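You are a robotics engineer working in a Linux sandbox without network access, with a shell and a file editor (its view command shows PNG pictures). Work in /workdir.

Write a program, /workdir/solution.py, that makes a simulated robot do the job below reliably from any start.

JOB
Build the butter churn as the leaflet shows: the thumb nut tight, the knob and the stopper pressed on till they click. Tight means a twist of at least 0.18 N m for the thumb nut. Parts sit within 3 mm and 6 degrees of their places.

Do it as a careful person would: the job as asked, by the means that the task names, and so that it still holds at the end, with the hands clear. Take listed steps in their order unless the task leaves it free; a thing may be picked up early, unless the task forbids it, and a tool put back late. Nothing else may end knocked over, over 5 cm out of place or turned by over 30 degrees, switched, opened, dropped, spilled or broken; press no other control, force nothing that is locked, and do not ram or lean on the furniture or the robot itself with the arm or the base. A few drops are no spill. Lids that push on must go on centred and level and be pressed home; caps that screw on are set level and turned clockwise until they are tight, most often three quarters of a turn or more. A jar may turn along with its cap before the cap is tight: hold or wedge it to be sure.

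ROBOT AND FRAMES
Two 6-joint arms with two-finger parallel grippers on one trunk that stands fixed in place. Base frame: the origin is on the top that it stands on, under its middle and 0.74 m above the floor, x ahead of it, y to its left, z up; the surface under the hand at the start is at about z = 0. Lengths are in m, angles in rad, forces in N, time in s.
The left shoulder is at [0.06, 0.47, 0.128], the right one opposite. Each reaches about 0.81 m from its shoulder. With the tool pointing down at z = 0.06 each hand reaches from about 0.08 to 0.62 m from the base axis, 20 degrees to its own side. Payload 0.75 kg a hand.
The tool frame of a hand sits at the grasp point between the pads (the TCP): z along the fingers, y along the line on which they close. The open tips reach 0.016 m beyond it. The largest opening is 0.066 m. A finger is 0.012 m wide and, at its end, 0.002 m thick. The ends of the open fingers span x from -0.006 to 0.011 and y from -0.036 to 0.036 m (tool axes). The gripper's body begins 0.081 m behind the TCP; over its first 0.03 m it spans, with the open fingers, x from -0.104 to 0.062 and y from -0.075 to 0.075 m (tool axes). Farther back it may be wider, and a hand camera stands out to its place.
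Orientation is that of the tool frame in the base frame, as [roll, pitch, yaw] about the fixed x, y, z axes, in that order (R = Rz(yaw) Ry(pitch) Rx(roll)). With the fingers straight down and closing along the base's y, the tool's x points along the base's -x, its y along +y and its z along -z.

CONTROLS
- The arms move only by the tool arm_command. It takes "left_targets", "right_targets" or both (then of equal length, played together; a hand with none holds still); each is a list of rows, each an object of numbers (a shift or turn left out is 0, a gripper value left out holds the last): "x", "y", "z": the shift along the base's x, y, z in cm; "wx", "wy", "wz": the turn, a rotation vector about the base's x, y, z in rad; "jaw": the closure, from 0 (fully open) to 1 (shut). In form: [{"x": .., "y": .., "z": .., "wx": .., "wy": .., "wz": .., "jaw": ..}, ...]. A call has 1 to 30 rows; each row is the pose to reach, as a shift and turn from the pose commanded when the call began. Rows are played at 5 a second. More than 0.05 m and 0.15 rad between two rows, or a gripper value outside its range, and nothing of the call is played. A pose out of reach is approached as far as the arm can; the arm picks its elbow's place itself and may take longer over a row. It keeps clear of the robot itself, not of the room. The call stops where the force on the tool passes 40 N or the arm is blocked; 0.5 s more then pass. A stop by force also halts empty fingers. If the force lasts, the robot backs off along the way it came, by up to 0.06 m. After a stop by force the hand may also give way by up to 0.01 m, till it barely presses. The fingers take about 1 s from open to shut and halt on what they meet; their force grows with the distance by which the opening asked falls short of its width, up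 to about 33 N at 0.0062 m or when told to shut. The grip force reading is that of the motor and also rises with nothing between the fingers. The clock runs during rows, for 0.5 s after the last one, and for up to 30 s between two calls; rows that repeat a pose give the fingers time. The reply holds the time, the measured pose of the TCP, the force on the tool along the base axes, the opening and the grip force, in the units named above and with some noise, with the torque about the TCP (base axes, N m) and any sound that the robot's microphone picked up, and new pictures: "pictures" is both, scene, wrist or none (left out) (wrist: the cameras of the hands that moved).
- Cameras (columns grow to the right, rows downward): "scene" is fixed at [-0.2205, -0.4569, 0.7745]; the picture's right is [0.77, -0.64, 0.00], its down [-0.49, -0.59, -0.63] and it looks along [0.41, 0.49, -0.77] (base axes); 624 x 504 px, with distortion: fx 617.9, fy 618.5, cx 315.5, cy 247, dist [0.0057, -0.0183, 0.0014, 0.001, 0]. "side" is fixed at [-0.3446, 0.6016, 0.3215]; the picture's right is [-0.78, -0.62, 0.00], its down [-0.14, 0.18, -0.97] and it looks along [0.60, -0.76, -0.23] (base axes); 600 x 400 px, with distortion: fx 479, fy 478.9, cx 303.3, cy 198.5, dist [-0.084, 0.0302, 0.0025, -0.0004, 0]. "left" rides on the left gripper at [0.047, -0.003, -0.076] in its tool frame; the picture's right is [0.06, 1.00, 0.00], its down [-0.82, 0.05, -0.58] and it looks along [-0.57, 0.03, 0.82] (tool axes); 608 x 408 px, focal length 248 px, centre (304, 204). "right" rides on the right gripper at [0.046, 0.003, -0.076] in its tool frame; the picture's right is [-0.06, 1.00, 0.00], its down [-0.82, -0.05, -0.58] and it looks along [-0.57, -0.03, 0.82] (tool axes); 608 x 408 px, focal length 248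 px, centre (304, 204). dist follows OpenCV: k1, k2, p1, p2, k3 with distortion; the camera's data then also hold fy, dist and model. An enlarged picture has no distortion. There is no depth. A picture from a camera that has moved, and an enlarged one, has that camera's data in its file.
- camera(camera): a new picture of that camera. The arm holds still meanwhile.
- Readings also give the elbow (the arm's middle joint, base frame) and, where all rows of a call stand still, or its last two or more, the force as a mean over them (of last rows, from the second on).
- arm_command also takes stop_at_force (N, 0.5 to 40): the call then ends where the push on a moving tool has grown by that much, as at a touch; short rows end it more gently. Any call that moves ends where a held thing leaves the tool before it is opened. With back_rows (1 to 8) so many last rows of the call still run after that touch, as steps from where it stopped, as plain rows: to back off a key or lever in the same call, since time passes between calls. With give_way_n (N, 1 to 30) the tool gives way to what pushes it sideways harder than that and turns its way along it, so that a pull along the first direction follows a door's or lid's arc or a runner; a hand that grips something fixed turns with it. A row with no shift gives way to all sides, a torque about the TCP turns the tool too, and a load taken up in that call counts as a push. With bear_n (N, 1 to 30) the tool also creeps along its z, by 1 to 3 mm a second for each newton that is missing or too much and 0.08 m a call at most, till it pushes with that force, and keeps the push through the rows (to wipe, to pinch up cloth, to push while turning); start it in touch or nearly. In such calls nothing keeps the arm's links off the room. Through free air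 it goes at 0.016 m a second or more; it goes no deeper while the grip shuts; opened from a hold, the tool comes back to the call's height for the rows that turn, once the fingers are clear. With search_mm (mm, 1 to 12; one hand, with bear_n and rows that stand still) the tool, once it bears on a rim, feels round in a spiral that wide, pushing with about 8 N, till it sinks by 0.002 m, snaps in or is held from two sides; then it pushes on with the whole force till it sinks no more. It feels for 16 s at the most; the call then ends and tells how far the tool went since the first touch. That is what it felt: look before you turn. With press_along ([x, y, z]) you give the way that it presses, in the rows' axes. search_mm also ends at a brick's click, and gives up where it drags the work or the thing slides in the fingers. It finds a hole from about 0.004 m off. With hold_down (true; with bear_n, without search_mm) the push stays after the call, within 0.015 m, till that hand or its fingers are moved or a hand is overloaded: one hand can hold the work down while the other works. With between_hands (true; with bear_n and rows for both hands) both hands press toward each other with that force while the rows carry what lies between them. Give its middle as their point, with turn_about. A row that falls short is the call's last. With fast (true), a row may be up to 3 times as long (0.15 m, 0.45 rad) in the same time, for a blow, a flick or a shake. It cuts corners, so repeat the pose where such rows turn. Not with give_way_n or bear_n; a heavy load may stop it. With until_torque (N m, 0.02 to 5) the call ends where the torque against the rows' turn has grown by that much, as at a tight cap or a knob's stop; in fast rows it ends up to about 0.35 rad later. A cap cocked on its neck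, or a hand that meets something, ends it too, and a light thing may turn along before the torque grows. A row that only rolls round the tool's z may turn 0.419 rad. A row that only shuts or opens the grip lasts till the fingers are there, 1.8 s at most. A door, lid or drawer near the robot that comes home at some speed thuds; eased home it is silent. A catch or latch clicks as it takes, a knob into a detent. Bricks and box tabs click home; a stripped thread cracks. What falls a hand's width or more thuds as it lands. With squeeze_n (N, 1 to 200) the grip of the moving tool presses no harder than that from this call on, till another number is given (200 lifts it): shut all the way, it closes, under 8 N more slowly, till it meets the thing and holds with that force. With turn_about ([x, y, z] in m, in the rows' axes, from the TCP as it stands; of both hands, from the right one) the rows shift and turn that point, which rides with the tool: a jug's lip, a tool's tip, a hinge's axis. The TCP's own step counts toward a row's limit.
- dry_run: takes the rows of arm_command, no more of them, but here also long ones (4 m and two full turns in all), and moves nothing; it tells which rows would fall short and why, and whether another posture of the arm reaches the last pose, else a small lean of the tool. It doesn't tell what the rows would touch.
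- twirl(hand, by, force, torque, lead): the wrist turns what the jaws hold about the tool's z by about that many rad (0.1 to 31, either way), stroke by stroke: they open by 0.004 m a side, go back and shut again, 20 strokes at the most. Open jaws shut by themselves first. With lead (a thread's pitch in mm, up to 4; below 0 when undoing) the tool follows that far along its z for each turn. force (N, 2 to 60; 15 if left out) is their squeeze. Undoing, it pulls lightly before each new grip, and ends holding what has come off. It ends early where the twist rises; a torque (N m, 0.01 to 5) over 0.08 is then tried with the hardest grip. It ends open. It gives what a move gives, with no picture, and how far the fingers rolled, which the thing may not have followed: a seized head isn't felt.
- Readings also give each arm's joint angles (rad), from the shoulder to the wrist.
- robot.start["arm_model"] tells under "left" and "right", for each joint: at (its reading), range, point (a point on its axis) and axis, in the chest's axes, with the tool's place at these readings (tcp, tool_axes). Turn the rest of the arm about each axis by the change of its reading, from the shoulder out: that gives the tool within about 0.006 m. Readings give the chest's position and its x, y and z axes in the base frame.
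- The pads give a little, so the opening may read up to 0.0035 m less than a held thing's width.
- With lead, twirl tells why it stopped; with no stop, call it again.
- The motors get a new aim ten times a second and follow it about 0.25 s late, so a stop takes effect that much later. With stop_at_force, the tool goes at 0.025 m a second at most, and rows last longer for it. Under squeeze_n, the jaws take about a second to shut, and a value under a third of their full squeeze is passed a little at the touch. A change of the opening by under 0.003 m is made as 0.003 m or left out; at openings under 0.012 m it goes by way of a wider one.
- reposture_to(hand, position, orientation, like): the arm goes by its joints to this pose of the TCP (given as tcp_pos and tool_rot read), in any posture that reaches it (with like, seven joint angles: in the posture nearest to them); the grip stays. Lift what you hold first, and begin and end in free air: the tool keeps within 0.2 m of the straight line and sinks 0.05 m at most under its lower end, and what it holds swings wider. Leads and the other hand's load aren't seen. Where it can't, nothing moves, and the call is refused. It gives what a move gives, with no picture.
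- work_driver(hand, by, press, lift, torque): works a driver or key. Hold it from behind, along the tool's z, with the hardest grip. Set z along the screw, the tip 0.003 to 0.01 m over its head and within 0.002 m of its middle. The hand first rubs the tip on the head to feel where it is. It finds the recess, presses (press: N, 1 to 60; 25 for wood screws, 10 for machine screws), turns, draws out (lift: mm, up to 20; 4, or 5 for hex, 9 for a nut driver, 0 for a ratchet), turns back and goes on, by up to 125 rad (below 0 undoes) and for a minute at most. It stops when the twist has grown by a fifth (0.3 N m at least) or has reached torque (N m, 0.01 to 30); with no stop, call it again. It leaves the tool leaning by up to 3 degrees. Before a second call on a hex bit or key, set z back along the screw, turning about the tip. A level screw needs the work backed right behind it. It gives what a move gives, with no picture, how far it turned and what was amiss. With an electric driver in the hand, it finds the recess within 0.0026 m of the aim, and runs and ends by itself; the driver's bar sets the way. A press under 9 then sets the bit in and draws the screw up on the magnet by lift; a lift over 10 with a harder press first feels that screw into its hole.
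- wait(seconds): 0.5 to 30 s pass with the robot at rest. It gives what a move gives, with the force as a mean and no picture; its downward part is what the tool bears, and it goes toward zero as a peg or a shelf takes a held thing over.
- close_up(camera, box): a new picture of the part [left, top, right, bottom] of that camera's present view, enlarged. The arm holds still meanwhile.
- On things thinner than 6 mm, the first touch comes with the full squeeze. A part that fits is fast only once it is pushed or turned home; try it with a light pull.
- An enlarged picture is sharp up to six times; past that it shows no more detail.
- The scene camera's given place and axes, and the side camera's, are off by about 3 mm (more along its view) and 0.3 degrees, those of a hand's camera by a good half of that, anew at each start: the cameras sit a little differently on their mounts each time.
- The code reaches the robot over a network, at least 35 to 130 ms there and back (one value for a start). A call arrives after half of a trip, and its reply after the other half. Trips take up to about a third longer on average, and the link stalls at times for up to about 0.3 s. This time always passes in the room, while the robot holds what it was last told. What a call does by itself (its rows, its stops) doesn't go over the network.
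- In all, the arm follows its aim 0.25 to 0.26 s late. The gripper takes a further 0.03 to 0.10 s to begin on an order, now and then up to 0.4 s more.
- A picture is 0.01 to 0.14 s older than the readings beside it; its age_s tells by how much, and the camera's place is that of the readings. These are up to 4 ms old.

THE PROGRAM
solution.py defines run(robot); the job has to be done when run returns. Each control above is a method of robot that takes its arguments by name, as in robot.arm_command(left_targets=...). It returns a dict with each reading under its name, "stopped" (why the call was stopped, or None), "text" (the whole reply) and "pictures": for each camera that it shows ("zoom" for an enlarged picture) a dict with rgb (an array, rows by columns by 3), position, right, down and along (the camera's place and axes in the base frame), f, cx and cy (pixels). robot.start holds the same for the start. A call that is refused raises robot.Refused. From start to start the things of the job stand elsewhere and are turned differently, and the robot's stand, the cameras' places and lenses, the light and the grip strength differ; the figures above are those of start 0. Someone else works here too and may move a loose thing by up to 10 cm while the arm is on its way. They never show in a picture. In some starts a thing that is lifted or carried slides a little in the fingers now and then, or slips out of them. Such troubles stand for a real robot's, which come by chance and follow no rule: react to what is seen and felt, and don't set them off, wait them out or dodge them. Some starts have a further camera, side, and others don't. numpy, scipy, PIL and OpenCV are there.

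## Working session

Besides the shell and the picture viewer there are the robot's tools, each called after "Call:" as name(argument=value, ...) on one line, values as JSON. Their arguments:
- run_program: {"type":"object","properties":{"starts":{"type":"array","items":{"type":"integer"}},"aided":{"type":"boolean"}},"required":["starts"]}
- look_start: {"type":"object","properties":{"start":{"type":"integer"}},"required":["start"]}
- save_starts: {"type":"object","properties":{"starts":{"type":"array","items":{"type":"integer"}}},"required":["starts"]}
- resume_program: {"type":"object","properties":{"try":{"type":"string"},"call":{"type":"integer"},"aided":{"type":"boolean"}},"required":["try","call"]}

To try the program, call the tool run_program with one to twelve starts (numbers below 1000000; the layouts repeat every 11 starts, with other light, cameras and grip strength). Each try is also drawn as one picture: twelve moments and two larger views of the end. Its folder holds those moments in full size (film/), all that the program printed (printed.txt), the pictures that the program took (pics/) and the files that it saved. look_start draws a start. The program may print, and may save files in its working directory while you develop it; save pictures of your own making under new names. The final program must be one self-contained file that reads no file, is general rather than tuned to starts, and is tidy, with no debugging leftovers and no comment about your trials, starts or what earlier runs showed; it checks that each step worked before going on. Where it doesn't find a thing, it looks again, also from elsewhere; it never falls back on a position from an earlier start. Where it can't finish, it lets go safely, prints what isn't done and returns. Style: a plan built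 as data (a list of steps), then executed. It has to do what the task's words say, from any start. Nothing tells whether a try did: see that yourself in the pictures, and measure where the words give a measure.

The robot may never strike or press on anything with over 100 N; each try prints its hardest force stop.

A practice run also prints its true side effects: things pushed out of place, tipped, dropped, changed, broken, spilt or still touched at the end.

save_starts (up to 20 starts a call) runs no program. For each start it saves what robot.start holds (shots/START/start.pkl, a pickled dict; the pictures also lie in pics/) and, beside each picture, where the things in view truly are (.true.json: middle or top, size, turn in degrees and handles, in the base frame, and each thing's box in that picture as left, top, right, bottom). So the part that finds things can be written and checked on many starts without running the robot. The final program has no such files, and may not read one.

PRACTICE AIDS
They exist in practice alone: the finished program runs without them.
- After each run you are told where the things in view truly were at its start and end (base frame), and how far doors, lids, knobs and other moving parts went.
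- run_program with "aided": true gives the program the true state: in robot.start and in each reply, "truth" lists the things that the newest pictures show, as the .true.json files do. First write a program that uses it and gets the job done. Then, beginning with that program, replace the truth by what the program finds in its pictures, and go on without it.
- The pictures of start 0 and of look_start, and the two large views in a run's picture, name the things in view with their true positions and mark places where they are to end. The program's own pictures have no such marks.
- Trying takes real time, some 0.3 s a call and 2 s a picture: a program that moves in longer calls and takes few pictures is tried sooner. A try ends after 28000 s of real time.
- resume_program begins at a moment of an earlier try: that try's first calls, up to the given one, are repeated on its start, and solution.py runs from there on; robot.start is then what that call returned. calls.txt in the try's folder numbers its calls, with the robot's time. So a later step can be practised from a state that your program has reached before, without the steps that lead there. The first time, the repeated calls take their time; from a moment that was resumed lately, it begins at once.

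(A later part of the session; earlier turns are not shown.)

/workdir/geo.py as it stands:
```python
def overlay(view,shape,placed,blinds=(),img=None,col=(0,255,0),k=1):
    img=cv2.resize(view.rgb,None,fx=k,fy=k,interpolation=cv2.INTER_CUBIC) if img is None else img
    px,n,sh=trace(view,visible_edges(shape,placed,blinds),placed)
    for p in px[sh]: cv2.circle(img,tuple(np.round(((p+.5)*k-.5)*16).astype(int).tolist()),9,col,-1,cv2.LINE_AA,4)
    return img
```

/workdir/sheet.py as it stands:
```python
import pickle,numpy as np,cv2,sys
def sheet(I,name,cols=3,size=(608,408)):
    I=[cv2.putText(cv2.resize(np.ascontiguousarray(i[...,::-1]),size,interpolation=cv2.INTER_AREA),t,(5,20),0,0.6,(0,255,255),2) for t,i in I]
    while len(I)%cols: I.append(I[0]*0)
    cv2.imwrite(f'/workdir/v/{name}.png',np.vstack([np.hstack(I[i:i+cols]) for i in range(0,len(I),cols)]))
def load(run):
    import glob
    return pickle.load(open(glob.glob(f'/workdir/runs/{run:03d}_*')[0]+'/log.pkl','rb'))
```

```bash
cd /workdir && cat devtail.py; cat mock.py
```

```text
# ======== development tail
import pickle, time, traceback
_print, DEBUG = print, open('debug.txt', 'w')
def print(*a, **k):
    _print(*a, file=DEBUG, flush=True)
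    if not str(a[0]).startswith((' ', '==', 'CHECK', 'PRESS', 'TWIRL')): _print(*a)
LOG, FITS, NOW = [], [], {"n": 0, "truth": {}, "pic": None, "step": ""}
NAMES = {'churn pot': 'pot', 'churn shaft': 'shaft', 'wooden dasher': 'dasher', 'blue spacer': 'spacer', 'churn lid': 'lid', 'white bush': 'bush',
         'red crank': 'crank', 'steel washer': 'washer', 'green stopper': 'stopper', 'thumb nut': 'nut', 'black knob': 'knob'}
_call, _match, _look, _run, _perform, _align, _lower = Link.call, Bench.match, Hand.look, run, Setting.perform, Task.align, Setting.lower
def _logged(s, name, **kw):
    NOW["n"] += 1
    r = _call(s, name, **kw)
    if "truth" in r and r.get("pictures"):
        NOW["truth"] = {}
        for t in r["truth"]:
            if t["name"] in NAMES: NOW["truth"].setdefault(NAMES[t["name"]], []).append(t)
    LOG.append(dict(n=NOW["n"], name=name, kw=kw, step=NOW["step"], r={k: v for k, v in r.items() if k != "pictures"}))
    if r.get("stopped"): print(f"   #{NOW['n']} STOPPED", r["stopped"])
    if "heard" in r: print(f"   #{NOW['n']} SOUND", r["heard"])
    return r
Link.call = _logged
def _looked(s, points=None):
    v = _look(s, points); v.n = NOW["n"]; return v
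Hand.look = _looked
def _matched(s, view, thing, guess, span, slack, tilt, spin, alone=False):
    f = _match(s, view, thing, guess, span, slack, tilt, spin, alone); h = view.frame.hand; cam = view.frame.pose; held = thing is h.held
    W = cam @ f.pose; d = (apply(W, thing.shape.face) - apply(guess, thing.shape.face)) / MM
    tr = NOW["truth"].get(thing.name.split()[-1], []); e = ""
    if tr and f.count:
        mid = apply(W, [0.027 * (thing.name == "crank"), 0, thing.shape.height / 2]); t = min(tr, key=lambda t: np.linalg.norm(mid - t["centre"]))
        e = f" err {np.round((mid - t['centre']) / MM).astype(int)} tilt {t['tilt']}/{np.arccos(min(W[2, 2], 1)) / DEG:.1f}"
        if thing.shape.period: e += f" yaw {wrap(heading(W) - (t['yaw'] + 30 * (thing.shape.period < 2)) * DEG, thing.shape.period) / DEG:.0f}"
    print(f"     #{view.n} {'held ' if held else ''}{thing.name} s{span / MM:.0f} {f.score:.2f}/{f.count}{'' if s.holds_up(thing, f) else ' NO'} d {np.round(d, 1) if f.count else ''}{e}")
    FITS.append(dict(n=view.n, name=thing.name, side=h.side, held=held, guess=inverse(cam) @ guess, pose=f.pose, score=f.score, count=f.count, cam=cam,
                     args=(span, slack, tilt, spin), mount=h.mount, opening=h.opening, step=NOW["step"], joints=view.frame.joints, truth=tr,
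                     blinds=[(k, p, a) for sh, p, a in s.blinds(view, thing, alone) for k in SHAPES if SHAPES[k] is sh]))
    return f
Bench.match = _matched
def _aligned(s, aim, point, watch, tolerance, above=0.0):
    def w():
        watch(); e = apply(aim(), point()) - apply(s.hand.pose, point())
        print(f"   align tol {tolerance / MM:.1f} miss {np.round(s.hand.miss(point(), aim())[:2] / MM, 1)} above {-e[2] / MM:.1f} rot {np.round(turn_vector(aim()[:3, :3] @ s.hand.pose[:3, :3].T) / DEG, 1)}")
    return _align(s, aim, point, w, tolerance, above)
_trim, _dip = Arm.trim, Arm.dip
def _trimmed(s, point, goal, tolerance):
    m, n = s.miss(point, goal), NOW["n"]; _trim(s, point, goal, tolerance)
    print(f"    trim {np.round(m[:2] / MM, 1)} -> {np.round(s.miss(point, goal)[:2] / MM, 1)} in {NOW['n'] - n}")
def _dipped(s, depth, *a, **k):
    q, z = s.joints, s.pose[2, 3]; r = _dip(s, depth, *a, **k)
    print(f"    dip {depth / MM:.1f} -> {(z - s.pose[2, 3]) / MM:.1f} dq {np.round((s.joints - q) * 1e3).astype(int)}"); return r
Arm.trim, Arm.dip = _trimmed, _dipped
Task.align = _aligned
def _lowered(s, height):
    _lower(s, height)
    print(f"   lower to {height / MM:.1f} -> {s.height() / MM:.1f} F {s.hand.read('contact_force')}")
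Setting.lower = _lowered
_gate, _shake = Setting.pass_gate, Arm.shake
def _gated(s, gate):
    n = NOW["n"]; _gate(s, gate); print(f"   GATE {s.thing.name}/{s.guide.name} passed by {gate.height - s.height() / MM:.1f} in {NOW['n'] - n} calls")
def _shaken(s, command, size, stride, *a):
    z = s.pose[2, 3]; r = _shake(s, command, size, stride, *a)
    if stride < 3: print(f"    RUB sank {(z - s.pose[2, 3]) / MM:.1f}")
    return r
Setting.pass_gate, Arm.shake = _gated, _shaken
def save(tag, obj):
    link = obj.link if isinstance(obj, Bench) else obj.bench.link
    ids = {id(link): "link", **{id(v): k for k, v in SHAPES.items()}}
    class P(pickle.Pickler):
        def persistent_id(s, o):
            if isinstance(o, Step): return "step:" + o.part
            if isinstance(o, Grip): return "grip:" + next(p.part for p in PLAN if getattr(p, "grip", 0) is o)
            if isinstance(o, type) and globals().get(o.__name__) is o and o is not Rotation: return "class:" + o.__name__
            return ids.get(id(o))
        def reducer_override(s, o):
            return (object.__new__, (type(o),), o.__dict__) if type(o) in (Bench, Hand, Thing, Snapshot, Chain) or isinstance(o, Task) else NotImplemented
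    with open(f"state_{tag.replace(' ', '_')}_{NOW['n']}.pkl", "wb") as f: P(f).dump(obj)
def resume(robot, states, last=None):
    import base64, io
    n, part, data = min(states, key=lambda e: np.abs(np.array(e[0]) - np.r_[robot.start["left_tcp_pos"], robot.start["right_tcp_pos"]]).sum())[1:]
    bench = load(io.BytesIO(base64.b64decode(data)), robot, n); names = [getattr(p, "part", "") for p in PLAN]
    for t in bench.stack[1:]:
        foot = PLAN[names.index(t.name)].foot * MM; t.place(t.frame, shifted(t.pose, UP * (foot - t.foot))); t.foot = foot
    if bench.things["bush"] in bench.stack: bench.things["shaft"].hinge = None
    execute(bench, PLAN[names.index(part):last and names.index(last) + 1])
    for hand in bench.hands.values(): bench.rest(hand)
def load(file, robot, n):
    link = Link(robot); NOW["n"] = n
    class U(pickle.Unpickler):
        def persistent_load(s, k):
            kind, _, name = k.partition(":")
            if kind in ("step", "grip"):
                p = next(p for p in PLAN if isinstance(p, Step) and p.part == name); return p if kind == "step" else p.grip
            return link if k == "link" else globals()[name] if kind == "class" else SHAPES[k]
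    return U(file).load()
def _performed(s):
    NOW["step"] = s.thing.name
    print(f"== {s.thing.name} #{NOW['n']} t {s.bench.link.reading['clock']} offsets {np.round(s.hand.offsets / DEG, 1)}")
    s.hand.call("wait", seconds=0.5); save(s.thing.name, s.bench)
    try: _perform(s)
    except Setback as e: print(f"SETBACK {s.thing.name} #{NOW['n']}: {e}"); s.bench.link.call("camera", camera="scene"); raise
    print(f"   stance {np.round(np.array(s.stance or 0) / DEG)} place yaw {yaw_of(s.hand.pose) / DEG:.0f}")
Setting.perform = _performed
_seat, _stroke, _send, _survey, _slide, _choose = Setting.look_at_seat, Screwing.stroke, Arm.send, Bench.survey, Shifting.slide, Shifting.perform
def _seated(s):
    r = _seat(s); print("CHECK", s.thing.name, np.round((s.thing.pose - s.seat(s.thing.foot))[:3, 3] / MM, 1)); return r
def _stroked(s, angle):
    r = _stroke(s, angle); h = s.hand
    print("TWIRL", r, "yaw", round(yaw_of(h.pose) / DEG), "h", round(s.height() / MM, 1), "z", round(h.pose[2, 3] / MM, 1), "L", s.bench.other(h).read("tcp_pos"),
          [(k, NOW["truth"][k][0]["centre"], NOW["truth"][k][0]["yaw"]) for k in ("nut", "crank") if k in NOW["truth"]]); return r
def _sent(s, commands, opening=None, **o):
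    r = _send(s, commands, opening, **o)
    if "bear_n" in o: print("PRESS", o["bear_n"], s.read("tcp_pos"), s.read("contact_force"))
    return r
def _surveyed(s, step):
    print(f"== survey {step.hand} #{NOW['n']}"); _survey(s, step)
    missing = [n for n in step.parts if s.things[n].frame is None]
    if missing: print("MISSING", missing)
def _slid(s):
    print("SLIDE", s.hand.side, np.round(s.thing.centre / MM), np.round(s.way(10 * MM) / MM)); _slide(s)
def _shifted(s):
    try: _choose(s)
    except Setback as e: print(f"SETBACK shift #{NOW['n']}: {e}"); raise
Setting.look_at_seat, Screwing.stroke, Arm.send, Bench.survey, Shifting.slide, Shifting.perform = _seated, _stroked, _sent, _surveyed, _slid, _shifted
RESUME = None
def run(robot):
    np.set_printoptions(suppress=True)
    try: RESUME(robot) if RESUME else _run(robot)
    except Exception: print(traceback.format_exc())
    finally: print(f"end #{NOW['n']} t {LOG[-1]['r'].get('clock')}"); pickle.dump(dict(log=LOG, fits=FITS), open("log.pkl", "wb"))
import sys,glob,pickle,json,time,traceback
for f in sorted(glob.glob('src/*.py')): exec(compile(open(f).read(),f,'exec'))
np.set_printoptions(suppress=True,linewidth=200,precision=3)
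NAMES={'churn pot':'pot','churn shaft':'shaft','wooden dasher':'dasher','blue spacer':'spacer','churn lid':'lid','white bush':'bush','red crank':'crank','steel washer':'washer','green stopper':'stopper','thumb nut':'nut','black knob':'knob'}
def true_pose(t):
    n=NAMES[t['name']]; T=pose([*t['centre'][:2],t['foot_top_z'][0]],turn(UP*t['yaw']*DEG))
    if n=='crank': T=T@pose([-0.027,0,0])
    if n in('dasher','shaft'): T=T@pose(rotation=turn(UP*30*DEG))
    return T
class Mock:
    class Refused(Exception): pass
    def __init__(s,st):
        s.start=pickle.load(open(f'shots/{st}/start.pkl','rb')); s.r=dict(s.start); s.W=[]; s.held={}; s.n=0
        for f in glob.glob(f'shots/{st}/pics/*.true.json'):
            d=json.load(open(f))
            for t in (d if isinstance(d,list) else d['things']):
                if t['name'] in NAMES and not any(np.allclose(true_pose(t),w[1],atol=.003) for w in s.W): s.W.append([NAMES[t['name']],true_pose(t)])
        s.ch={k:Chain(s.start,k) for k in('left','right')}; s.q={k:np.array(s.start[k+'_joint angles'])[JOINTS] for k in s.ch}
        s.m={k:inverse(s.ch[k].forward(s.q[k]))@View(s.start['pictures'][k]).given for k in s.ch}
    def reply(s): return dict(s.r,stopped=None,text='',heard='snap',pictures={})
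    def arm_command(s,left_targets=None,right_targets=None,**kw):
        s.n+=1
        for k,rows in(('left',left_targets),('right',right_targets)):
            if not rows: continue
            assert len(rows)<=30; O=s.ch[k].forward(s.q[k]); P=O
            for r in rows:
                T=pose(O[:3,3]+np.array([r['x'],r['y'],r['z']])/100,turn([r['wx'],r['wy'],r['wz']])@O[:3,:3])
                if np.linalg.norm(T[:3,3]-P[:3,3])>.05 or np.linalg.norm(turn_vector(T[:3,:3]@P[:3,:3].T))>.15: raise s.Refused('long row')
                P=T; s.q[k]=s.ch[k].solve(T,s.q[k]); s.r['clock']+=.2
                if k in s.held: s.held[k][0][1]=T@s.held[k][1]
            if 'jaw' in r:
                if r['jaw']==1:
                    w=min(s.W,key=lambda w:np.linalg.norm(apply(w[1],SHAPES[w[0]].face)-T[:3,3]))
                    g=[p.grip for p in PLAN if isinstance(p,Step) and p.part.endswith(w[0])]
                    if g and w[1][2,3]<.016 and np.linalg.norm(w[1][:2,3]-T[:2,3])<.02: s.held[k]=(w,inverse(T)@w[1]); s.r[k+'_grip_width']=g[0].width*MM
                    else:
                        s.r[k+'_grip_width']=0.0
                        if w[0]=='pot': s.held[k]=(w,inverse(T)@w[1]); print('drag yaw',round(yaw_of(T)/DEG),end=' ')
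                else:
                    s.r[k+'_grip_width']=(1-r['jaw'])*WIDEST
                    if k in s.held:
                        w=s.held.pop(k)[0]; w[1]=w[1] if w[0]=='pot' else TASK.seat(TASK.step.foot*MM)
            s.r[k+'_tcp_pos']=T[:3,3]; s.r[k+'_tool_rot']=Rotation.from_matrix(T[:3,:3]).as_euler('xyz'); s.r[k+'_joint angles']=np.insert(s.q[k],2,0)
        s.r['clock']+=.5; return s.reply()
    def dry_run(s,**kw): return dict(text='every row is in reach')
    def twirl(s,**kw): s.r['tw']=1; return s.reply()
    def wait(s,**kw): return s.reply()
    def camera(s,camera,box=None):
        if camera=='scene': return {}
        s.pics+=1; C=s.ch[camera].forward(s.q[camera])@s.m[camera]
        if box: assert 0<=box[0]<box[2]<=608 and 0<=box[1]<box[3]<=408,box
        p=dict(s.start['pictures'][camera],position=C[:3,3],right=C[:3,0],down=C[:3,1],along=C[:3,2]); p['rgb']=p['rgb'][::8,::8]
        return dict(pictures={camera:p,'zoom':p},text='')
    close_up=camera; pics=0
def locate(view,shape,guess,span,*a,**k):
    cam=view.frame.pose; out=[Fit(inverse(cam)@T,.8,200,1) for n,T in M.W if SHAPES[n] is shape]
    out=[f for f in out if np.linalg.norm(apply(f.pose,shape.face)-apply(guess,shape.face))<span*1.4+.004]
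    return out
HALF_DEADBAND*=1e-3
Arm.learn_band=lambda *a:None
_p=Setting.perform
def perf(s):
    global TASK; TASK=s
    try: _p(s)
    except Setback as e: print('SETBACK',e,end='|'); raise
    if 1: print(f'{s.thing.name[:7]} {s.g0/DEG:.0f}/{s.stance[1]/DEG:.0f}/{s.stance[2]/DEG:.0f}>{yaw_of(s.hand.pose)/DEG:.0f}'+(f' h{heading(s.thing.pose)/DEG:.0f}' if s.thing.name in('lid','crank') else ''),end='|')
Setting.perform=perf
_st=Screwing.stroke
def stk(s,a):
    Setting.is_gripped,old=lambda s:True,Setting.is_gripped
    try: _st(s,a)
    finally: Setting.is_gripped=old
    return True
Screwing.stroke=stk
_t=Setting.take
def tk(s): _t(s); s.g0=yaw_of(s.hand.pose)
Setting.take=tk
_print=print
def print(*a,**k):
    if not str(a[0])[:5] in('CHECK','PRESS','TWIRL'): _print(*a,**k)
for st in map(int,sys.argv[1:]):
    M=Mock(st); t0=time.time(); print(st,len(M.W),end=': ')
    run(M); print(f"clock {M.r['clock']:.0f} pics {M.pics} cpu {time.time()-t0:.0f}")
```

```bash
cd /workdir && cp -r src /tmp/src_019 && for s in 101 102 104; do echo "--- $s"; sed -n '/== nut/,$p' runs/019_start$s/debug.txt | grep -E "==|TWIRL|STOP|SETBACK|CHECK|SOUND|end" | cut -c1-200 | head -34; done
```

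```text
--- 101
== nut #410 t 491.9 offsets [-0.   0.2  0.2 -1.7 -0.   1.2]
TWIRL False yaw -90 h 166.6 z 180.4 L [0.2001, 0.007, 0.1471] [('nut', [0.202, -0.04, 0.173], -136.0), ('crank', [0.207, -0.066, 0.155], -78.0)]
TWIRL False yaw -89 h 166.4 z 180.9 L [0.2003, 0.0069, 0.146] [('nut', [0.2, -0.042, 0.173], 45.0), ('crank', [0.176, -0.032, 0.155], 158.0)]
TWIRL False yaw -90 h 166.5 z 181.6 L [0.2002, 0.0068, 0.1456] [('nut', [0.199, -0.042, 0.172], -134.0), ('crank', [0.196, -0.015, 0.155], 97.0)]
TWIRL False yaw -90 h 165.9 z 179.5 L [0.2004, 0.007, 0.1453] [('nut', [0.199, -0.04, 0.172], 46.0), ('crank', [0.196, -0.015, 0.156], 96.0)]
TWIRL False yaw -90 h 165.5 z 180.6 L [0.2005, 0.007, 0.1451] [('nut', [0.199, -0.041, 0.172], -132.0), ('crank', [0.196, -0.016, 0.157], 96.0)]
TWIRL False yaw -89 h 164.9 z 180.3 L [0.2006, 0.0071, 0.1451] [('nut', [0.198, -0.041, 0.171], 50.0), ('crank', [0.196, -0.015, 0.157], 96.0)]
TWIRL False yaw -90 h 164.5 z 180.9 L [0.2006, 0.0071, 0.145] [('nut', [0.198, -0.041, 0.171], -129.0), ('crank', [0.196, -0.016, 0.157], 95.0)]
TWIRL False yaw -89 h 163.9 z 179.9 L [0.2006, 0.0071, 0.145] [('nut', [0.198, -0.041, 0.17], 52.0), ('crank', [0.196, -0.016, 0.157], 95.0)]
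TWIRL False yaw -89 h 163.4 z 180.4 L [0.2006, 0.0071, 0.145] [('nut', [0.198, -0.042, 0.17], -127.0), ('crank', [0.196, -0.016, 0.157], 96.0)]
TWIRL False yaw -90 h 163.0 z 179.1 L [0.2006, 0.007, 0.145] [('nut', [0.198, -0.041, 0.169], 54.0), ('crank', [0.196, -0.016, 0.157], 95.0)]
TWIRL False yaw -90 h 162.5 z 179.2 L [0.2006, 0.0071, 0.145] [('nut', [0.199, -0.042, 0.169], -126.0), ('crank', [0.196, -0.016, 0.157], 96.0)]
TWIRL False yaw -90 h 162.0 z 180.2 L [0.2005, 0.007, 0.145] [('nut', [0.198, -0.041, 0.168], 54.0), ('crank', [0.196, -0.016, 0.157], 95.0)]
TWIRL False yaw -89 h 161.6 z 180.6 L [0.2018, 0.0071, 0.1452] [('nut', [0.199, -0.043, 0.168], -126.0), ('crank', [0.196, -0.017, 0.157], 96.0)]
   #579 STOPPED stopped in row 17 (right hand): the torque grew by the amount asked; the commanded pose is now the measured one
TWIRL True yaw -8 h 161.0 z 179.9 L [0.206, 0.0081, 0.1453] [('nut', [0.199, -0.041, 0.167], 57.0), ('crank', [0.197, -0.016, 0.157], 96.0)]
   #595 STOPPED stopped in row 16 (right hand): the held thing left the tool; the commanded pose is now the measured one
TWIRL False yaw 6 h 160.9 z 179.3 L [0.2085, 0.0088, 0.1446] [('nut', [0.199, -0.041, 0.167], -19.0), ('crank', [0.199, -0.015, 0.156], 90.0)]
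SETBACK nut #598: the nut isn't seen on the shaft
== nut #604 t 936.6 offsets [-0.   0.1  0.2 -1.8 -0.   1.2]
SETBACK nut #614: the nut isn't seen on the shaft
== nut #619 t 963.9 offsets [-0.   0.1  0.2 -1.8 -0.   1.2]
SETBACK nut #629: the nut isn't seen on the shaft
== nut #634 t 991.5 offsets [-0.   0.1  0.2 -1.8 -0.   1.2]
SETBACK nut #644: the nut isn't seen on the shaft
== nut #649 t 1018.7 offsets [-0.   0.1  0.2 -1.8 -0.   1.2]
SETBACK nut #656: the churn isn't seen from the side
end #665 t 1043.6
--- 102
== nut #502 t 663.6 offsets [ 0.   0.1  0.2  1.6  0.8 -0.5]
TWIRL False yaw -90 h 166.8 z 181.3 L [0.2044, 0.0052, 0.1402] [('nut', [0.208, -0.044, 0.173], 134.0), ('crank', [0.187, -0.059, 0.155], -143.0)]
TWIRL False yaw -90 h 166.8 z 181.5 L [0.2045, 0.0049, 0.1389] [('nut', [0.209, -0.043, 0.173], -45.0), ('crank', [0.205, -0.017, 0.155], 98.0)]
TWIRL False yaw -89 h 166.1 z 180.1 L [0.2046, 0.005, 0.1379] [('nut', [0.209, -0.041, 0.172], 135.0), ('crank', [0.205, -0.016, 0.156], 99.0)]
TWIRL False yaw -90 h 165.7 z 180.1 L [0.2048, 0.005, 0.1374] [('nut', [0.207, -0.043, 0.172], -44.0), ('crank', [0.204, -0.017, 0.157], 97.0)]
TWIRL False yaw -89 h 165.3 z 180.4 L [0.2049, 0.005, 0.1372] [('nut', [0.206, -0.041, 0.172], 137.0), ('crank', [0.203, -0.016, 0.156], 96.0)]
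TWIRL False yaw -90 h 164.8 z 179.5 L [0.2049, 0.005, 0.137] [('nut', [0.205, -0.042, 0.171], -42.0), ('crank', [0.203, -0.016, 0.156], 96.0)]
TWIRL False yaw -90 h 164.3 z 180.3 L [0.2048, 0.0052, 0.137] [('nut', [0.205, -0.043, 0.171], 138.0), ('crank', [0.203, -0.018, 0.157], 95.0)]
TWIRL False yaw -90 h 163.8 z 178.1 L [0.2047, 0.0052, 0.1369] [('nut', [0.205, -0.043, 0.17], -42.0), ('crank', [0.203, -0.018, 0.157], 95.0)]
TWIRL False yaw -90 h 163.5 z 182.1 L [0.2047, 0.0052, 0.1369] [('nut', [0.205, -0.044, 0.17], 139.0), ('crank', [0.203, -0.019, 0.157], 94.0)]
TWIRL False yaw -90 h 163.0 z 181.0 L [0.2047, 0.0051, 0.1369] [('nut', [0.205, -0.045, 0.169], -41.0), ('crank', [0.203, -0.019, 0.157], 95.0)]
TWIRL False yaw -89 h 162.4 z 178.7 L [0.2047, 0.0052, 0.1369] [('nut', [0.205, -0.044, 0.169], 140.0), ('crank', [0.203, -0.019, 0.157], 95.0)]
TWIRL False yaw -90 h 161.9 z 182.4 L [0.2047, 0.0052, 0.1368] [('nut', [0.205, -0.044, 0.168], -41.0), ('crank', [0.203, -0.019, 0.157], 94.0)]
TWIRL False yaw -89 h 161.5 z 180.6 L [0.2056, 0.0052, 0.1369] [('nut', [0.205, -0.044, 0.168], 138.0), ('crank', [0.203, -0.018, 0.157], 94.0)]
   #652 STOPPED stopped in row 15 (right hand): the torque grew by the amount asked; the commanded pose is now the measured one
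TWIRL True yaw 3 h 160.8 z 180.5 L [0.2096, 0.0059, 0.1371] [('nut', [0.205, -0.044, 0.167], -40.0), ('crank', [0.203, -0.018, 0.157], 94.0)]
   #663 STOPPED stopped in row 13 (right hand): the held thing left the tool; the commanded pose is now the measured one
TWIRL False yaw 16 h 160.9 z 179.2 L [0.2109, 0.0064, 0.1366] [('nut', [0.206, -0.042, 0.167], -126.0), ('crank', [0.206, -0.016, 0.156], 91.0)]
SETBACK nut #666: the nut isn't seen on the shaft
== nut #672 t 1044.6 offsets [-0.   0.1  0.2  1.5  0.7 -0.4]
SETBACK nut #677: the churn isn't seen from the side
== nut #682 t 1059.3 offsets [-0.   0.1  0.2  1.5  0.7 -0.4]
SETBACK nut #687: the churn isn't seen from the side
== nut #692 t 1074.2 offsets [-0.   0.1  0.2  1.5  0.7 -0.4]
SETBACK nut #697: the churn isn't seen from the side
== nut #702 t 1088.7 offsets [-0.   0.1  0.2  1.5  0.7 -0.4]
SETBACK nut #707: the churn isn't seen from the side
end #716 t 1110.6
--- 104
== nut #455 t 545.1 offsets [ 0.  -0.   0.1 -0.9 -2.4  3.9]
TWIRL False yaw -90 h 166.8 z 176.3 L [0.2221, 0.0055, 0.1672] [('nut', [0.202, -0.045, 0.173], -137.0), ('crank', [0.195, -0.071, 0.155], -106.0)]
TWIRL False yaw -90 h 166.2 z 179.0 L [0.2222, 0.0053, 0.1663] [('nut', [0.202, -0.046, 0.173], 43.0), ('crank', [0.176, -0.047, 0.155], -177.0)]
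TWIRL False yaw -90 h 166.4 z 180.0 L [0.2223, 0.0051, 0.1654] [('nut', [0.202, -0.045, 0.172], -135.0), ('crank', [0.194, -0.02, 0.155], 108.0)]
TWIRL False yaw -91 h 165.7 z 179.6 L [0.2223, 0.0051, 0.1648] [('nut', [0.2, -0.045, 0.172], 46.0), ('crank', [0.198, -0.019, 0.155], 95.0)]
TWIRL False yaw -90 h 165.2 z 179.0 L [0.2225, 0.0051, 0.1646] [('nut', [0.2, -0.045, 0.172], -133.0), ('crank', [0.198, -0.019, 0.156], 95.0)]
TWIRL False yaw -90 h 164.7 z 178.6 L [0.2226, 0.0051, 0.1645] [('nut', [0.2, -0.045, 0.171], 48.0), ('crank', [0.198, -0.019, 0.157], 95.0)]
TWIRL False yaw -90 h 164.6 z 180.9 L [0.2226, 0.0051, 0.1644] [('nut', [0.199, -0.046, 0.171], -131.0), ('crank', [0.198, -0.021, 0.157], 94.0)]
TWIRL False yaw -90 h 163.9 z 176.6 L [0.2226, 0.0051, 0.1643] [('nut', [0.199, -0.046, 0.17], 51.0), ('crank', [0.198, -0.02, 0.157], 94.0)]
TWIRL False yaw -90 h 163.7 z 177.7 L [0.2229, 0.0054, 0.1644] [('nut', [0.199, -0.047, 0.17], -129.0), ('crank', [0.198, -0.021, 0.157], 93.0)]
TWIRL False yaw -90 h 163.1 z 180.6 L [0.2225, 0.0054, 0.1642] [('nut', [0.2, -0.047, 0.169], 52.0), ('crank', [0.198, -0.021, 0.157], 95.0)]
TWIRL False yaw -91 h 162.7 z 178.7 L [0.2225, 0.0054, 0.1641] [('nut', [0.199, -0.047, 0.169], -128.0), ('crank', [0.197, -0.021, 0.157], 94.0)]
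TWIRL False yaw -90 h 162.0 z 181.0 L [0.2225, 0.0054, 0.1641] [('nut', [0.2, -0.047, 0.168], 51.0), ('crank', [0.198, -0.021, 0.157], 94.0)]
TWIRL False yaw -90 h 161.6 z 180.3 L [0.2232, 0.0056, 0.1643] [('nut', [0.199, -0.047, 0.168], -129.0), ('crank', [0.197, -0.021, 0.157], 94.0)]
   #619 STOPPED stopped in row 19 (right hand): the torque grew by the amount asked; the commanded pose is now the measured one
TWIRL True yaw -18 h 161.0 z 180.5 L [0.2277, 0.0063, 0.1644] [('nut', [0.2, -0.046, 0.167], 53.0), ('crank', [0.198, -0.021, 0.157], 94.0)]
   #634 STOPPED stopped in row 12 (right hand): the held thing left the tool; the commanded pose is now the measured one
TWIRL False yaw 23 h 160.9 z 179.1 L [0.2299, 0.0069, 0.1643] [('nut', [0.2, -0.044, 0.167], -54.0), ('crank', [0.2, -0.019, 0.156], 90.0)]
SETBACK nut #637: the nut isn't seen on the shaft
== nut #643 t 949.7 offsets [ 0.  -0.   0.  -1.  -2.4  4. ]
SETBACK nut #653: the nut isn't seen on the shaft
== nut #658 t 977.1 offsets [ 0.  -0.   0.  -1.  -2.4  4. ]
SETBACK nut #668: the nut isn't seen on the shaft
== nut #673 t 1004.4 offsets [ 0.  -0.   0.  -1.  -2.4  4. ]
SETBACK nut #683: the nut isn't seen on the shaft
== nut #688 t 1032.1 offsets [ 0.  -0.   0.  -1.  -2.4  4. ]
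SETBACK nut #698: the nut isn't seen on the shaft
end #707 t 1066.8
```

```bash
cd /workdir && cat tq.py; ls runs/019_start101 | head -30; cat runs/019_start101/printed.txt | tail -20; nproc; free -g
```

```text
exec(open('dev.py').read())
for a in sys.argv[1:]:
    run,st=map(int,a.split(':')); L=[e for e in log(run,st)['log'] if e['step'] in('nut','knob')]
    rel=None; tot=0; out=[]; want=0; mark=None
    for e in L:
        r=e['r']; kw=e['kw']
        if e['name']=='arm_command' and 'until_torque' in kw and r.get('stopped'): mark=('T' if 'torque' in r['stopped'] else 'X')+str(kw['until_torque'])
        T={t['name']:t for t in r.get('truth',[])} if e['name'] in('camera','close_up') else {}
        if 'thumb nut' in T and 'red crank' in T and 0.16<T['thumb nut']['centre'][2]<0.1765:
            v=T['thumb nut']['yaw']-T['red crank']['yaw']
            if rel is not None:
                d=(v-rel-60)%360-300; tot+=d
            rel=v
            if mark: out.append(f"{mark} {-tot:.0f} pot {np.round(np.array(T['thumb nut']['centre'][:2])*1e3)}"); mark=None
            elif not out: first=np.round(np.array(T['thumb nut']['centre'][:2])*1e3)
    print(a,first,out[:4])
calls.txt
debug.txt
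film
film.png
log.pkl
pics
printed.txt
solution.py
state_bush_235.pkl
state_crank_328.pkl
state_lid_189.pkl
state_lower_dasher_71.pkl
state_nut_411.pkl
state_nut_605.pkl
state_nut_620.pkl
state_nut_635.pkl
state_nut_650.pkl
state_shaft_26.pkl
state_spacer_118.pkl
state_stopper_275.pkl
state_upper_dasher_154.pkl
state_washer_377.pkl
SETBACK nut #598: the nut isn't seen on the shaft
SETBACK nut #614: the nut isn't seen on the shaft
SETBACK nut #629: the nut isn't seen on the shaft
SETBACK nut #644: the nut isn't seen on the shaft
SETBACK nut #656: the churn isn't seen from the side
Not done: nut, knob (the churn isn't seen from the side).
end #665 t 1043.6
2
               total        used        free      shared  buff/cache   available
Mem:               3           0           3           0           0           3
Swap:              0           0           0
```

```bash
cd /workdir && python3 tq.py 19:101 19:102 19:104 19:105 19:106 19:107 19:108 19:103 18:3 2>&1 | cut -c1-220; cat dev.py; for s in 103 105 106 107 108; do echo "--- $s"; sed -n '/== nut/,$p' runs/019_start$s/debug.txt | grep -E "TWIRL|STOP|SETBACK|CHECK|SOUND|end" | cut -c1-200 | grep -B2 -A3 -m2 STOPPED; done
```

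```text
19:101 [199. -41.] ['T0.26 2285 pot [199. -41.]', 'X0.26 2304 pot [206. -26.]']
19:102 [205. -44.] ['T0.26 2299 pot [205. -42.]', 'X0.26 2318 pot [216. -26.]']
19:104 [200. -46.] ['T0.26 2306 pot [200. -44.]', 'X0.26 2314 pot [211. -30.]']
19:105 [194. -49.] ['T0.26 2279 pot [193. -48.]', 'T0.26 2305 pot [192. -46.]']
19:106 [207. -59.] ['T0.26 2178 pot [208. -58.]', 'T0.26 2269 pot [208. -56.]']
19:107 [198. -40.] ['T0.26 2314 pot [197. -37.]', 'T0.26 2354 pot [196. -34.]']
19:108 [198. -40.] []
19:103 [193. -47.] ['T0.26 2300 pot [193. -45.]', 'T0.26 2347 pot [185. -40.]']
Traceback (most recent call last):
  File "/workdir/tq.py", line 3, in <module>
    run,st=map(int,a.split(':')); L=[e for e in log(run,st)['log'] if e['step'] in('nut','knob')]
                                                ~~~^^^^^^^^
  File "<string>", line 9, in log
FileNotFoundError: [Errno 2] No such file or directory: '/workdir/runs/018_start3/log.pkl'
import pickle,glob,time,sys,json,os
for f in sorted(glob.glob('/workdir/src/*.py'))+['/workdir/geo.py']: exec(compile(open(f).read(),f,'exec'))
from sheet import sheet
np.set_printoptions(suppress=True,linewidth=200,precision=3)
I4=np.eye(4)
def folder(run,st): return f'/workdir/runs/{run:03d}_start{st}'
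_L={}
def log(run,st):
    if (run,st) not in _L: _L[run,st]=pickle.load(open(folder(run,st)+'/log.pkl','rb'))
    return _L[run,st]
def picture(run,st,n,cam=None):
    files=sorted([f for f in glob.glob(folder(run,st)+'/pics/*.png') if '/000_' not in f],key=lambda f:int(f.split('/')[-1].split('_')[0]))
    f=files[[e['n'] for e in log(run,st)['log'] if e['name'] in('camera','close_up')].index(n)]
    return dict(json.load(open(f[:-3]+'json')),rgb=cv2.imread(f)[...,::-1].copy())
def view_of(run,st,f):
    v=View(picture(run,st,f['n'])); v.cover([apply(f['mount'],o) for o in Fingers(f['opening']).outlines]); return v
def shape_of(f): return SHAPES[f['name'].split()[-1]]
def blinds_of(f): return [(SHAPES[b[0]],b[1],b[2] if len(b)>2 else None) for b in f['blinds']]
def shown(run,st,n,k=1,draw=True):
    fs={f['name']:f for f in log(run,st)['fits'] if f['n']==n and f['count']}; img=None
    for f,col in zip(fs.values(),((0,255,0),(255,0,255),(0,255,255))):
        if draw: img=overlay(view_of(run,st,f),shape_of(f),f['pose'],blinds_of(f),img,col,k)
    return (f'{st}#{n} '+' '.join(f"{a[:7]} {f['score']:.2f}" for a,f in fs.items()), picture(run,st,n)['rgb'] if img is None else img)
--- 103
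TWIRL False yaw -90 h 162.0 z 178.6 L [0.2011, 0.0033, 0.1459] [('nut', [0.193, -0.047, 0.168], -38.0), ('crank', [0.192, -0.022, 0.157], 93.0)]
TWIRL False yaw -91 h 161.5 z 180.0 L [0.2022, 0.0037, 0.146] [('nut', [0.193, -0.048, 0.168], 143.0), ('crank', [0.192, -0.022, 0.157], 93.0)]
   #676 STOPPED stopped in row 15 (right hand): the torque grew by the amount asked; the commanded pose is now the measured one
TWIRL True yaw 2 h 161.1 z 181.8 L [0.2057, 0.0047, 0.1456] [('nut', [0.193, -0.047, 0.167], -36.0), ('crank', [0.192, -0.022, 0.157], 92.0)]
   #690 STOPPED stopped in row 20 (right hand): the torque grew by the amount asked; the commanded pose is now the measured one
TWIRL True yaw -28 h 160.9 z 179.1 L [0.2137, 0.0062, 0.1463] [('nut', [0.194, -0.045, 0.167], -121.0), ('crank', [0.194, -0.02, 0.156], 89.0)]
SETBACK nut #696: the nut isn't seen on the churn
SETBACK nut #701: the nut isn't seen on the churn
--- 105
TWIRL False yaw -89 h 162.0 z 178.5 L [0.2081, 0.0007, 0.1529] [('nut', [0.192, -0.051, 0.168], 53.0), ('crank', [0.19, -0.025, 0.157], 95.0)]
TWIRL False yaw -90 h 161.6 z 179.5 L [0.2094, 0.001, 0.1531] [('nut', [0.192, -0.051, 0.168], -126.0), ('crank', [0.19, -0.025, 0.157], 96.0)]
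   #594 STOPPED stopped in row 13 (right hand): the torque grew by the amount asked; the commanded pose is now the measured one
TWIRL True yaw 16 h 161.1 z 184.0 L [0.2138, 0.0017, 0.1533] [('nut', [0.194, -0.049, 0.167], 57.0), ('crank', [0.191, -0.024, 0.157], 96.0)]
   #606 STOPPED stopped in row 10 (right hand): the torque grew by the amount asked; the commanded pose is now the measured one
TWIRL True yaw 37 h 161.0 z 181.7 L [0.2232, 0.0042, 0.1533] [('nut', [0.193, -0.048, 0.167], -16.0), ('crank', [0.193, -0.022, 0.156], 91.0)]
SETBACK nut #612: the nut is beside its seat
SETBACK nut #617: the nut is beside its seat
--- 106
TWIRL False yaw -90 h 162.7 z 176.1 L [0.2177, -0.0104, 0.153] [('nut', [0.207, -0.058, 0.169], -130.0), ('crank', [0.204, -0.033, 0.157], 96.0)]
TWIRL False yaw -90 h 162.2 z 176.7 L [0.2177, -0.0103, 0.153] [('nut', [0.207, -0.059, 0.168], 51.0), ('crank', [0.204, -0.034, 0.157], 96.0)]
   #582 STOPPED stopped in row 22 (right hand): the torque grew by the amount asked; the commanded pose is now the measured one
TWIRL True yaw -45 h 161.9 z 179.5 L [0.2178, -0.0103, 0.153] [('nut', [0.207, -0.059, 0.168], -131.0), ('crank', [0.204, -0.033, 0.157], 96.0)]
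   #594 STOPPED stopped in row 19 (right hand): the torque grew by the amount asked; the commanded pose is now the measured one
TWIRL True yaw -20 h 161.4 z 180.6 L [0.2234, -0.0093, 0.1534] [('nut', [0.208, -0.058, 0.167], 93.0), ('crank', [0.205, -0.033, 0.157], 98.0)]
SETBACK nut #600: the nut is beside its seat
SETBACK nut #605: the nut is beside its seat
--- 107
TWIRL False yaw -90 h 162.2 z 176.4 L [0.2019, 0.0086, 0.1502] [('nut', [0.199, -0.037, 0.168], 48.0), ('crank', [0.197, -0.012, 0.156], 95.0)]
TWIRL False yaw -90 h 161.9 z 175.9 L [0.2027, 0.0085, 0.1504] [('nut', [0.199, -0.037, 0.168], -133.0), ('crank', [0.197, -0.012, 0.156], 94.0)]
   #622 STOPPED stopped in row 24 (right hand): the torque grew by the amount asked; the commanded pose is now the measured one
TWIRL True yaw -46 h 161.2 z 179.2 L [0.207, 0.0096, 0.1503] [('nut', [0.198, -0.04, 0.167], 49.0), ('crank', [0.197, -0.014, 0.157], 93.0)]
   #640 STOPPED stopped in row 14 (right hand): the torque grew by the amount asked; the commanded pose is now the measured one
TWIRL True yaw 16 h 161.1 z 181.1 L [0.216, 0.0114, 0.151] [('nut', [0.2, -0.037, 0.167], -57.0), ('crank', [0.198, -0.011, 0.156], 93.0)]
SETBACK nut #646: the nut is beside its seat
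SETBACK nut #651: the nut is beside its seat
--- 108
```

```bash
cd /workdir && grep -h SOUND runs/019_start*/debug.txt | sed 's/#[0-9]*//' | sort | uniq -c; echo; grep -n -B22 -m1 "SETBACK" runs/019_start100/debug.txt | cut -c1-160; echo; grep -n -B22 -m1 "SETBACK bush" runs/019_start109/debug.txt | cut -c1-160; grep -h "lower to" runs/019_start*/debug.txt | awk '{print $3, $5}' | sort -n | awk '{a[$1]=a[$1]" "$2} END{for(k in a) print k":"a[k]}' | sort -n
```

```text
      9     SOUND snap

218-   GATE lid/shaft passed by 7.3 in 7 calls
219-    dip -2.0 -> -1.6 dq [-1 -5  3 -4 -3  7]
220-    trim [ 0.9 -1.7] -> [ 0.2 -0.5] in 3
221-     #272 held lid s2 0.61/250 d [ 0.   0.1 -0.1] err [-4  2 -2] tilt 1/0.1 yaw -1
222-     #272 shaft s4 0.53/255 d [-0.2  0.1 -0.2] err [-4  2  0] tilt 0/0.8 yaw 0
223-   align tol 1.0 miss [ 0.7 -2.1] above 5.1 rot [ 0.1  0.1 -0.5]
224-    trim [ 0.7 -2.1] -> [ 0.7 -0.3] in 3
225-     #276 held lid s2 0.62/252 d [ 0.  0. -0.] err [-4  2 -1] tilt 1/0.4 yaw -0
226-     #276 shaft s4 0.53/250 d [ 0.3  0.1 -0.1] err [-4  2 -1] tilt 0/0.8 yaw 0
227-   align tol 1.0 miss [ 0.8 -1.6] above 3.8 rot [ 0.4 -0.  -0.7]
228-    trim [ 0.8 -1.6] -> [-0.1  0.1] in 1
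229-     #278 held lid s2 0.62/252 d [-0.  0. -0.] err [-4  2 -2] tilt 1/0.6 yaw -0
230-     #278 shaft s4 0.50/255 d [-0.2 -0.2 -0.2] err [-4  2 -1] tilt 0/0.8 yaw -1
231-   align tol 1.0 miss [ 0.2 -1.2] above 3.1 rot [ 0.5  0.3 -0.6]
232-    dip 11.1 -> 4.8 dq [-1  5  8  2 -8  2]
233-    RUB sank 7.2
234-     #281 held lid s2 0.60/249 d [-0.1 -0.3  0.1] err [-4  2 -1] tilt 0/0.9 yaw -1
235-     #281 shaft s4 0.58/317 d [-0.7  1.7 -0.3] err [-5  2 -1] tilt 0/0.3 yaw 0
236-   GATE lid/pot passed by 9.3 in 15 calls
237-    RUB sank 0.2
238-    RUB sank 0.0
239-    RUB sank 0.1
240:SETBACK lid #285: the lid sticks on its way down

241-   align tol 1.5 miss [-0.1 -0.6] above -0.9 rot [ 0.6 -0.2 -0.4]
242-    trim [0. 1.] -> [-0.5 -0.1] in 3
243-     #303 held bush s2 0.69/330 d [-0. -0.  0.] err [ 4 -1 -2] tilt 1/0.5
244-     #303 shaft s4 0.52/231 d [ 0.2  0.2 -0.1] err [ 4 -2 -2] tilt 0/0.3 yaw 1
245-   align tol 0.8 miss [-0.1 -0. ] above 4.4 rot [-0.4  0.1  0.3]
246-    dip 12.4 -> 12.3 dq [ 0 28 -1 -2 -1  3]
247-     #305 held bush s2 0.69/333 d [ 0. -0.  0.] err [ 3 -2 -2] tilt 1/1.2
248-     #305 shaft s4 0.55/258 d [0.5 0.2 0.1] err [ 3 -2 -2] tilt 0/0.6 yaw -1
249-   GATE bush/shaft passed by 8.4 in 7 calls
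250-    dip -2.9 -> -1.8 dq [ 1 -3 -1 -1  2  1]
251-    trim [-1.3 -0. ] -> [-0.1  0.2] in 1
252-     #308 held bush s2 0.58/322 d [ 0.  -0.   0.5] err [ 4 -2 -1] tilt 1/1.5
253-     #308 held bush s6 0.57/324 d [ 0.  -0.   0.8] err [ 4 -2 -1] tilt 1/1.8
254-     #308 lid s4 0.50/377 d [ 0.4 -0.1 -0.1] err [ 3 -2 -3] tilt 0/0.3 yaw 1
255-   align tol 0.8 miss [0.3 0.1] above 3.9 rot [ 0.8 -1.2  0.4]
256-    dip 11.9 -> 11.1 dq [ 1 24  1 -2 -3  2]
257-     #310 held bush s2 0.53/322 d [-0.  -0.   0.4] err [ 3 -2  0] tilt 2/2.6
258-     #310 lid s4 0.47/380 d [-0.2  0.4  0.1] err [ 3 -1 -3] tilt 0/0.3 yaw 1
259-   GATE bush/lid passed by 7.3 in 5 calls
260-    RUB sank -0.0
261-    RUB sank 0.1
262-    RUB sank 0.1
263:SETBACK bush #314: the bush sticks on its way down
20.0: 18.4 18.4 18.4 18.6 18.8 18.8 18.8 19.0 19.0 19.4 20.5 21.8
77.5: 73.1 73.2 73.9 75.1 75.7 75.9 76.1 76.9 77.3 77.9 78.0 78.2
83.5: 79.5 80.7 81.0 81.1 82.5 83.4 83.4 84.4 85.4 85.5 85.9
88.5: 87.0 87.9 88.2 88.3 88.4 88.6 89.0 89.3 89.5 89.6 89.9
108.5: 105.5 107.1 107.9 108.2 108.4 108.7 108.8 110.2 110.5 110.5
124.7: 125.0 125.2 125.8 125.9 126.2 126.4 126.4 126.7 126.8
146.0: 145.1 145.2 145.4 145.4 145.5 145.5 145.7 147.0 147.7
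165.0: 161.6 161.9 163.0 164.2 164.4 164.8 165.0 165.3 165.5
```

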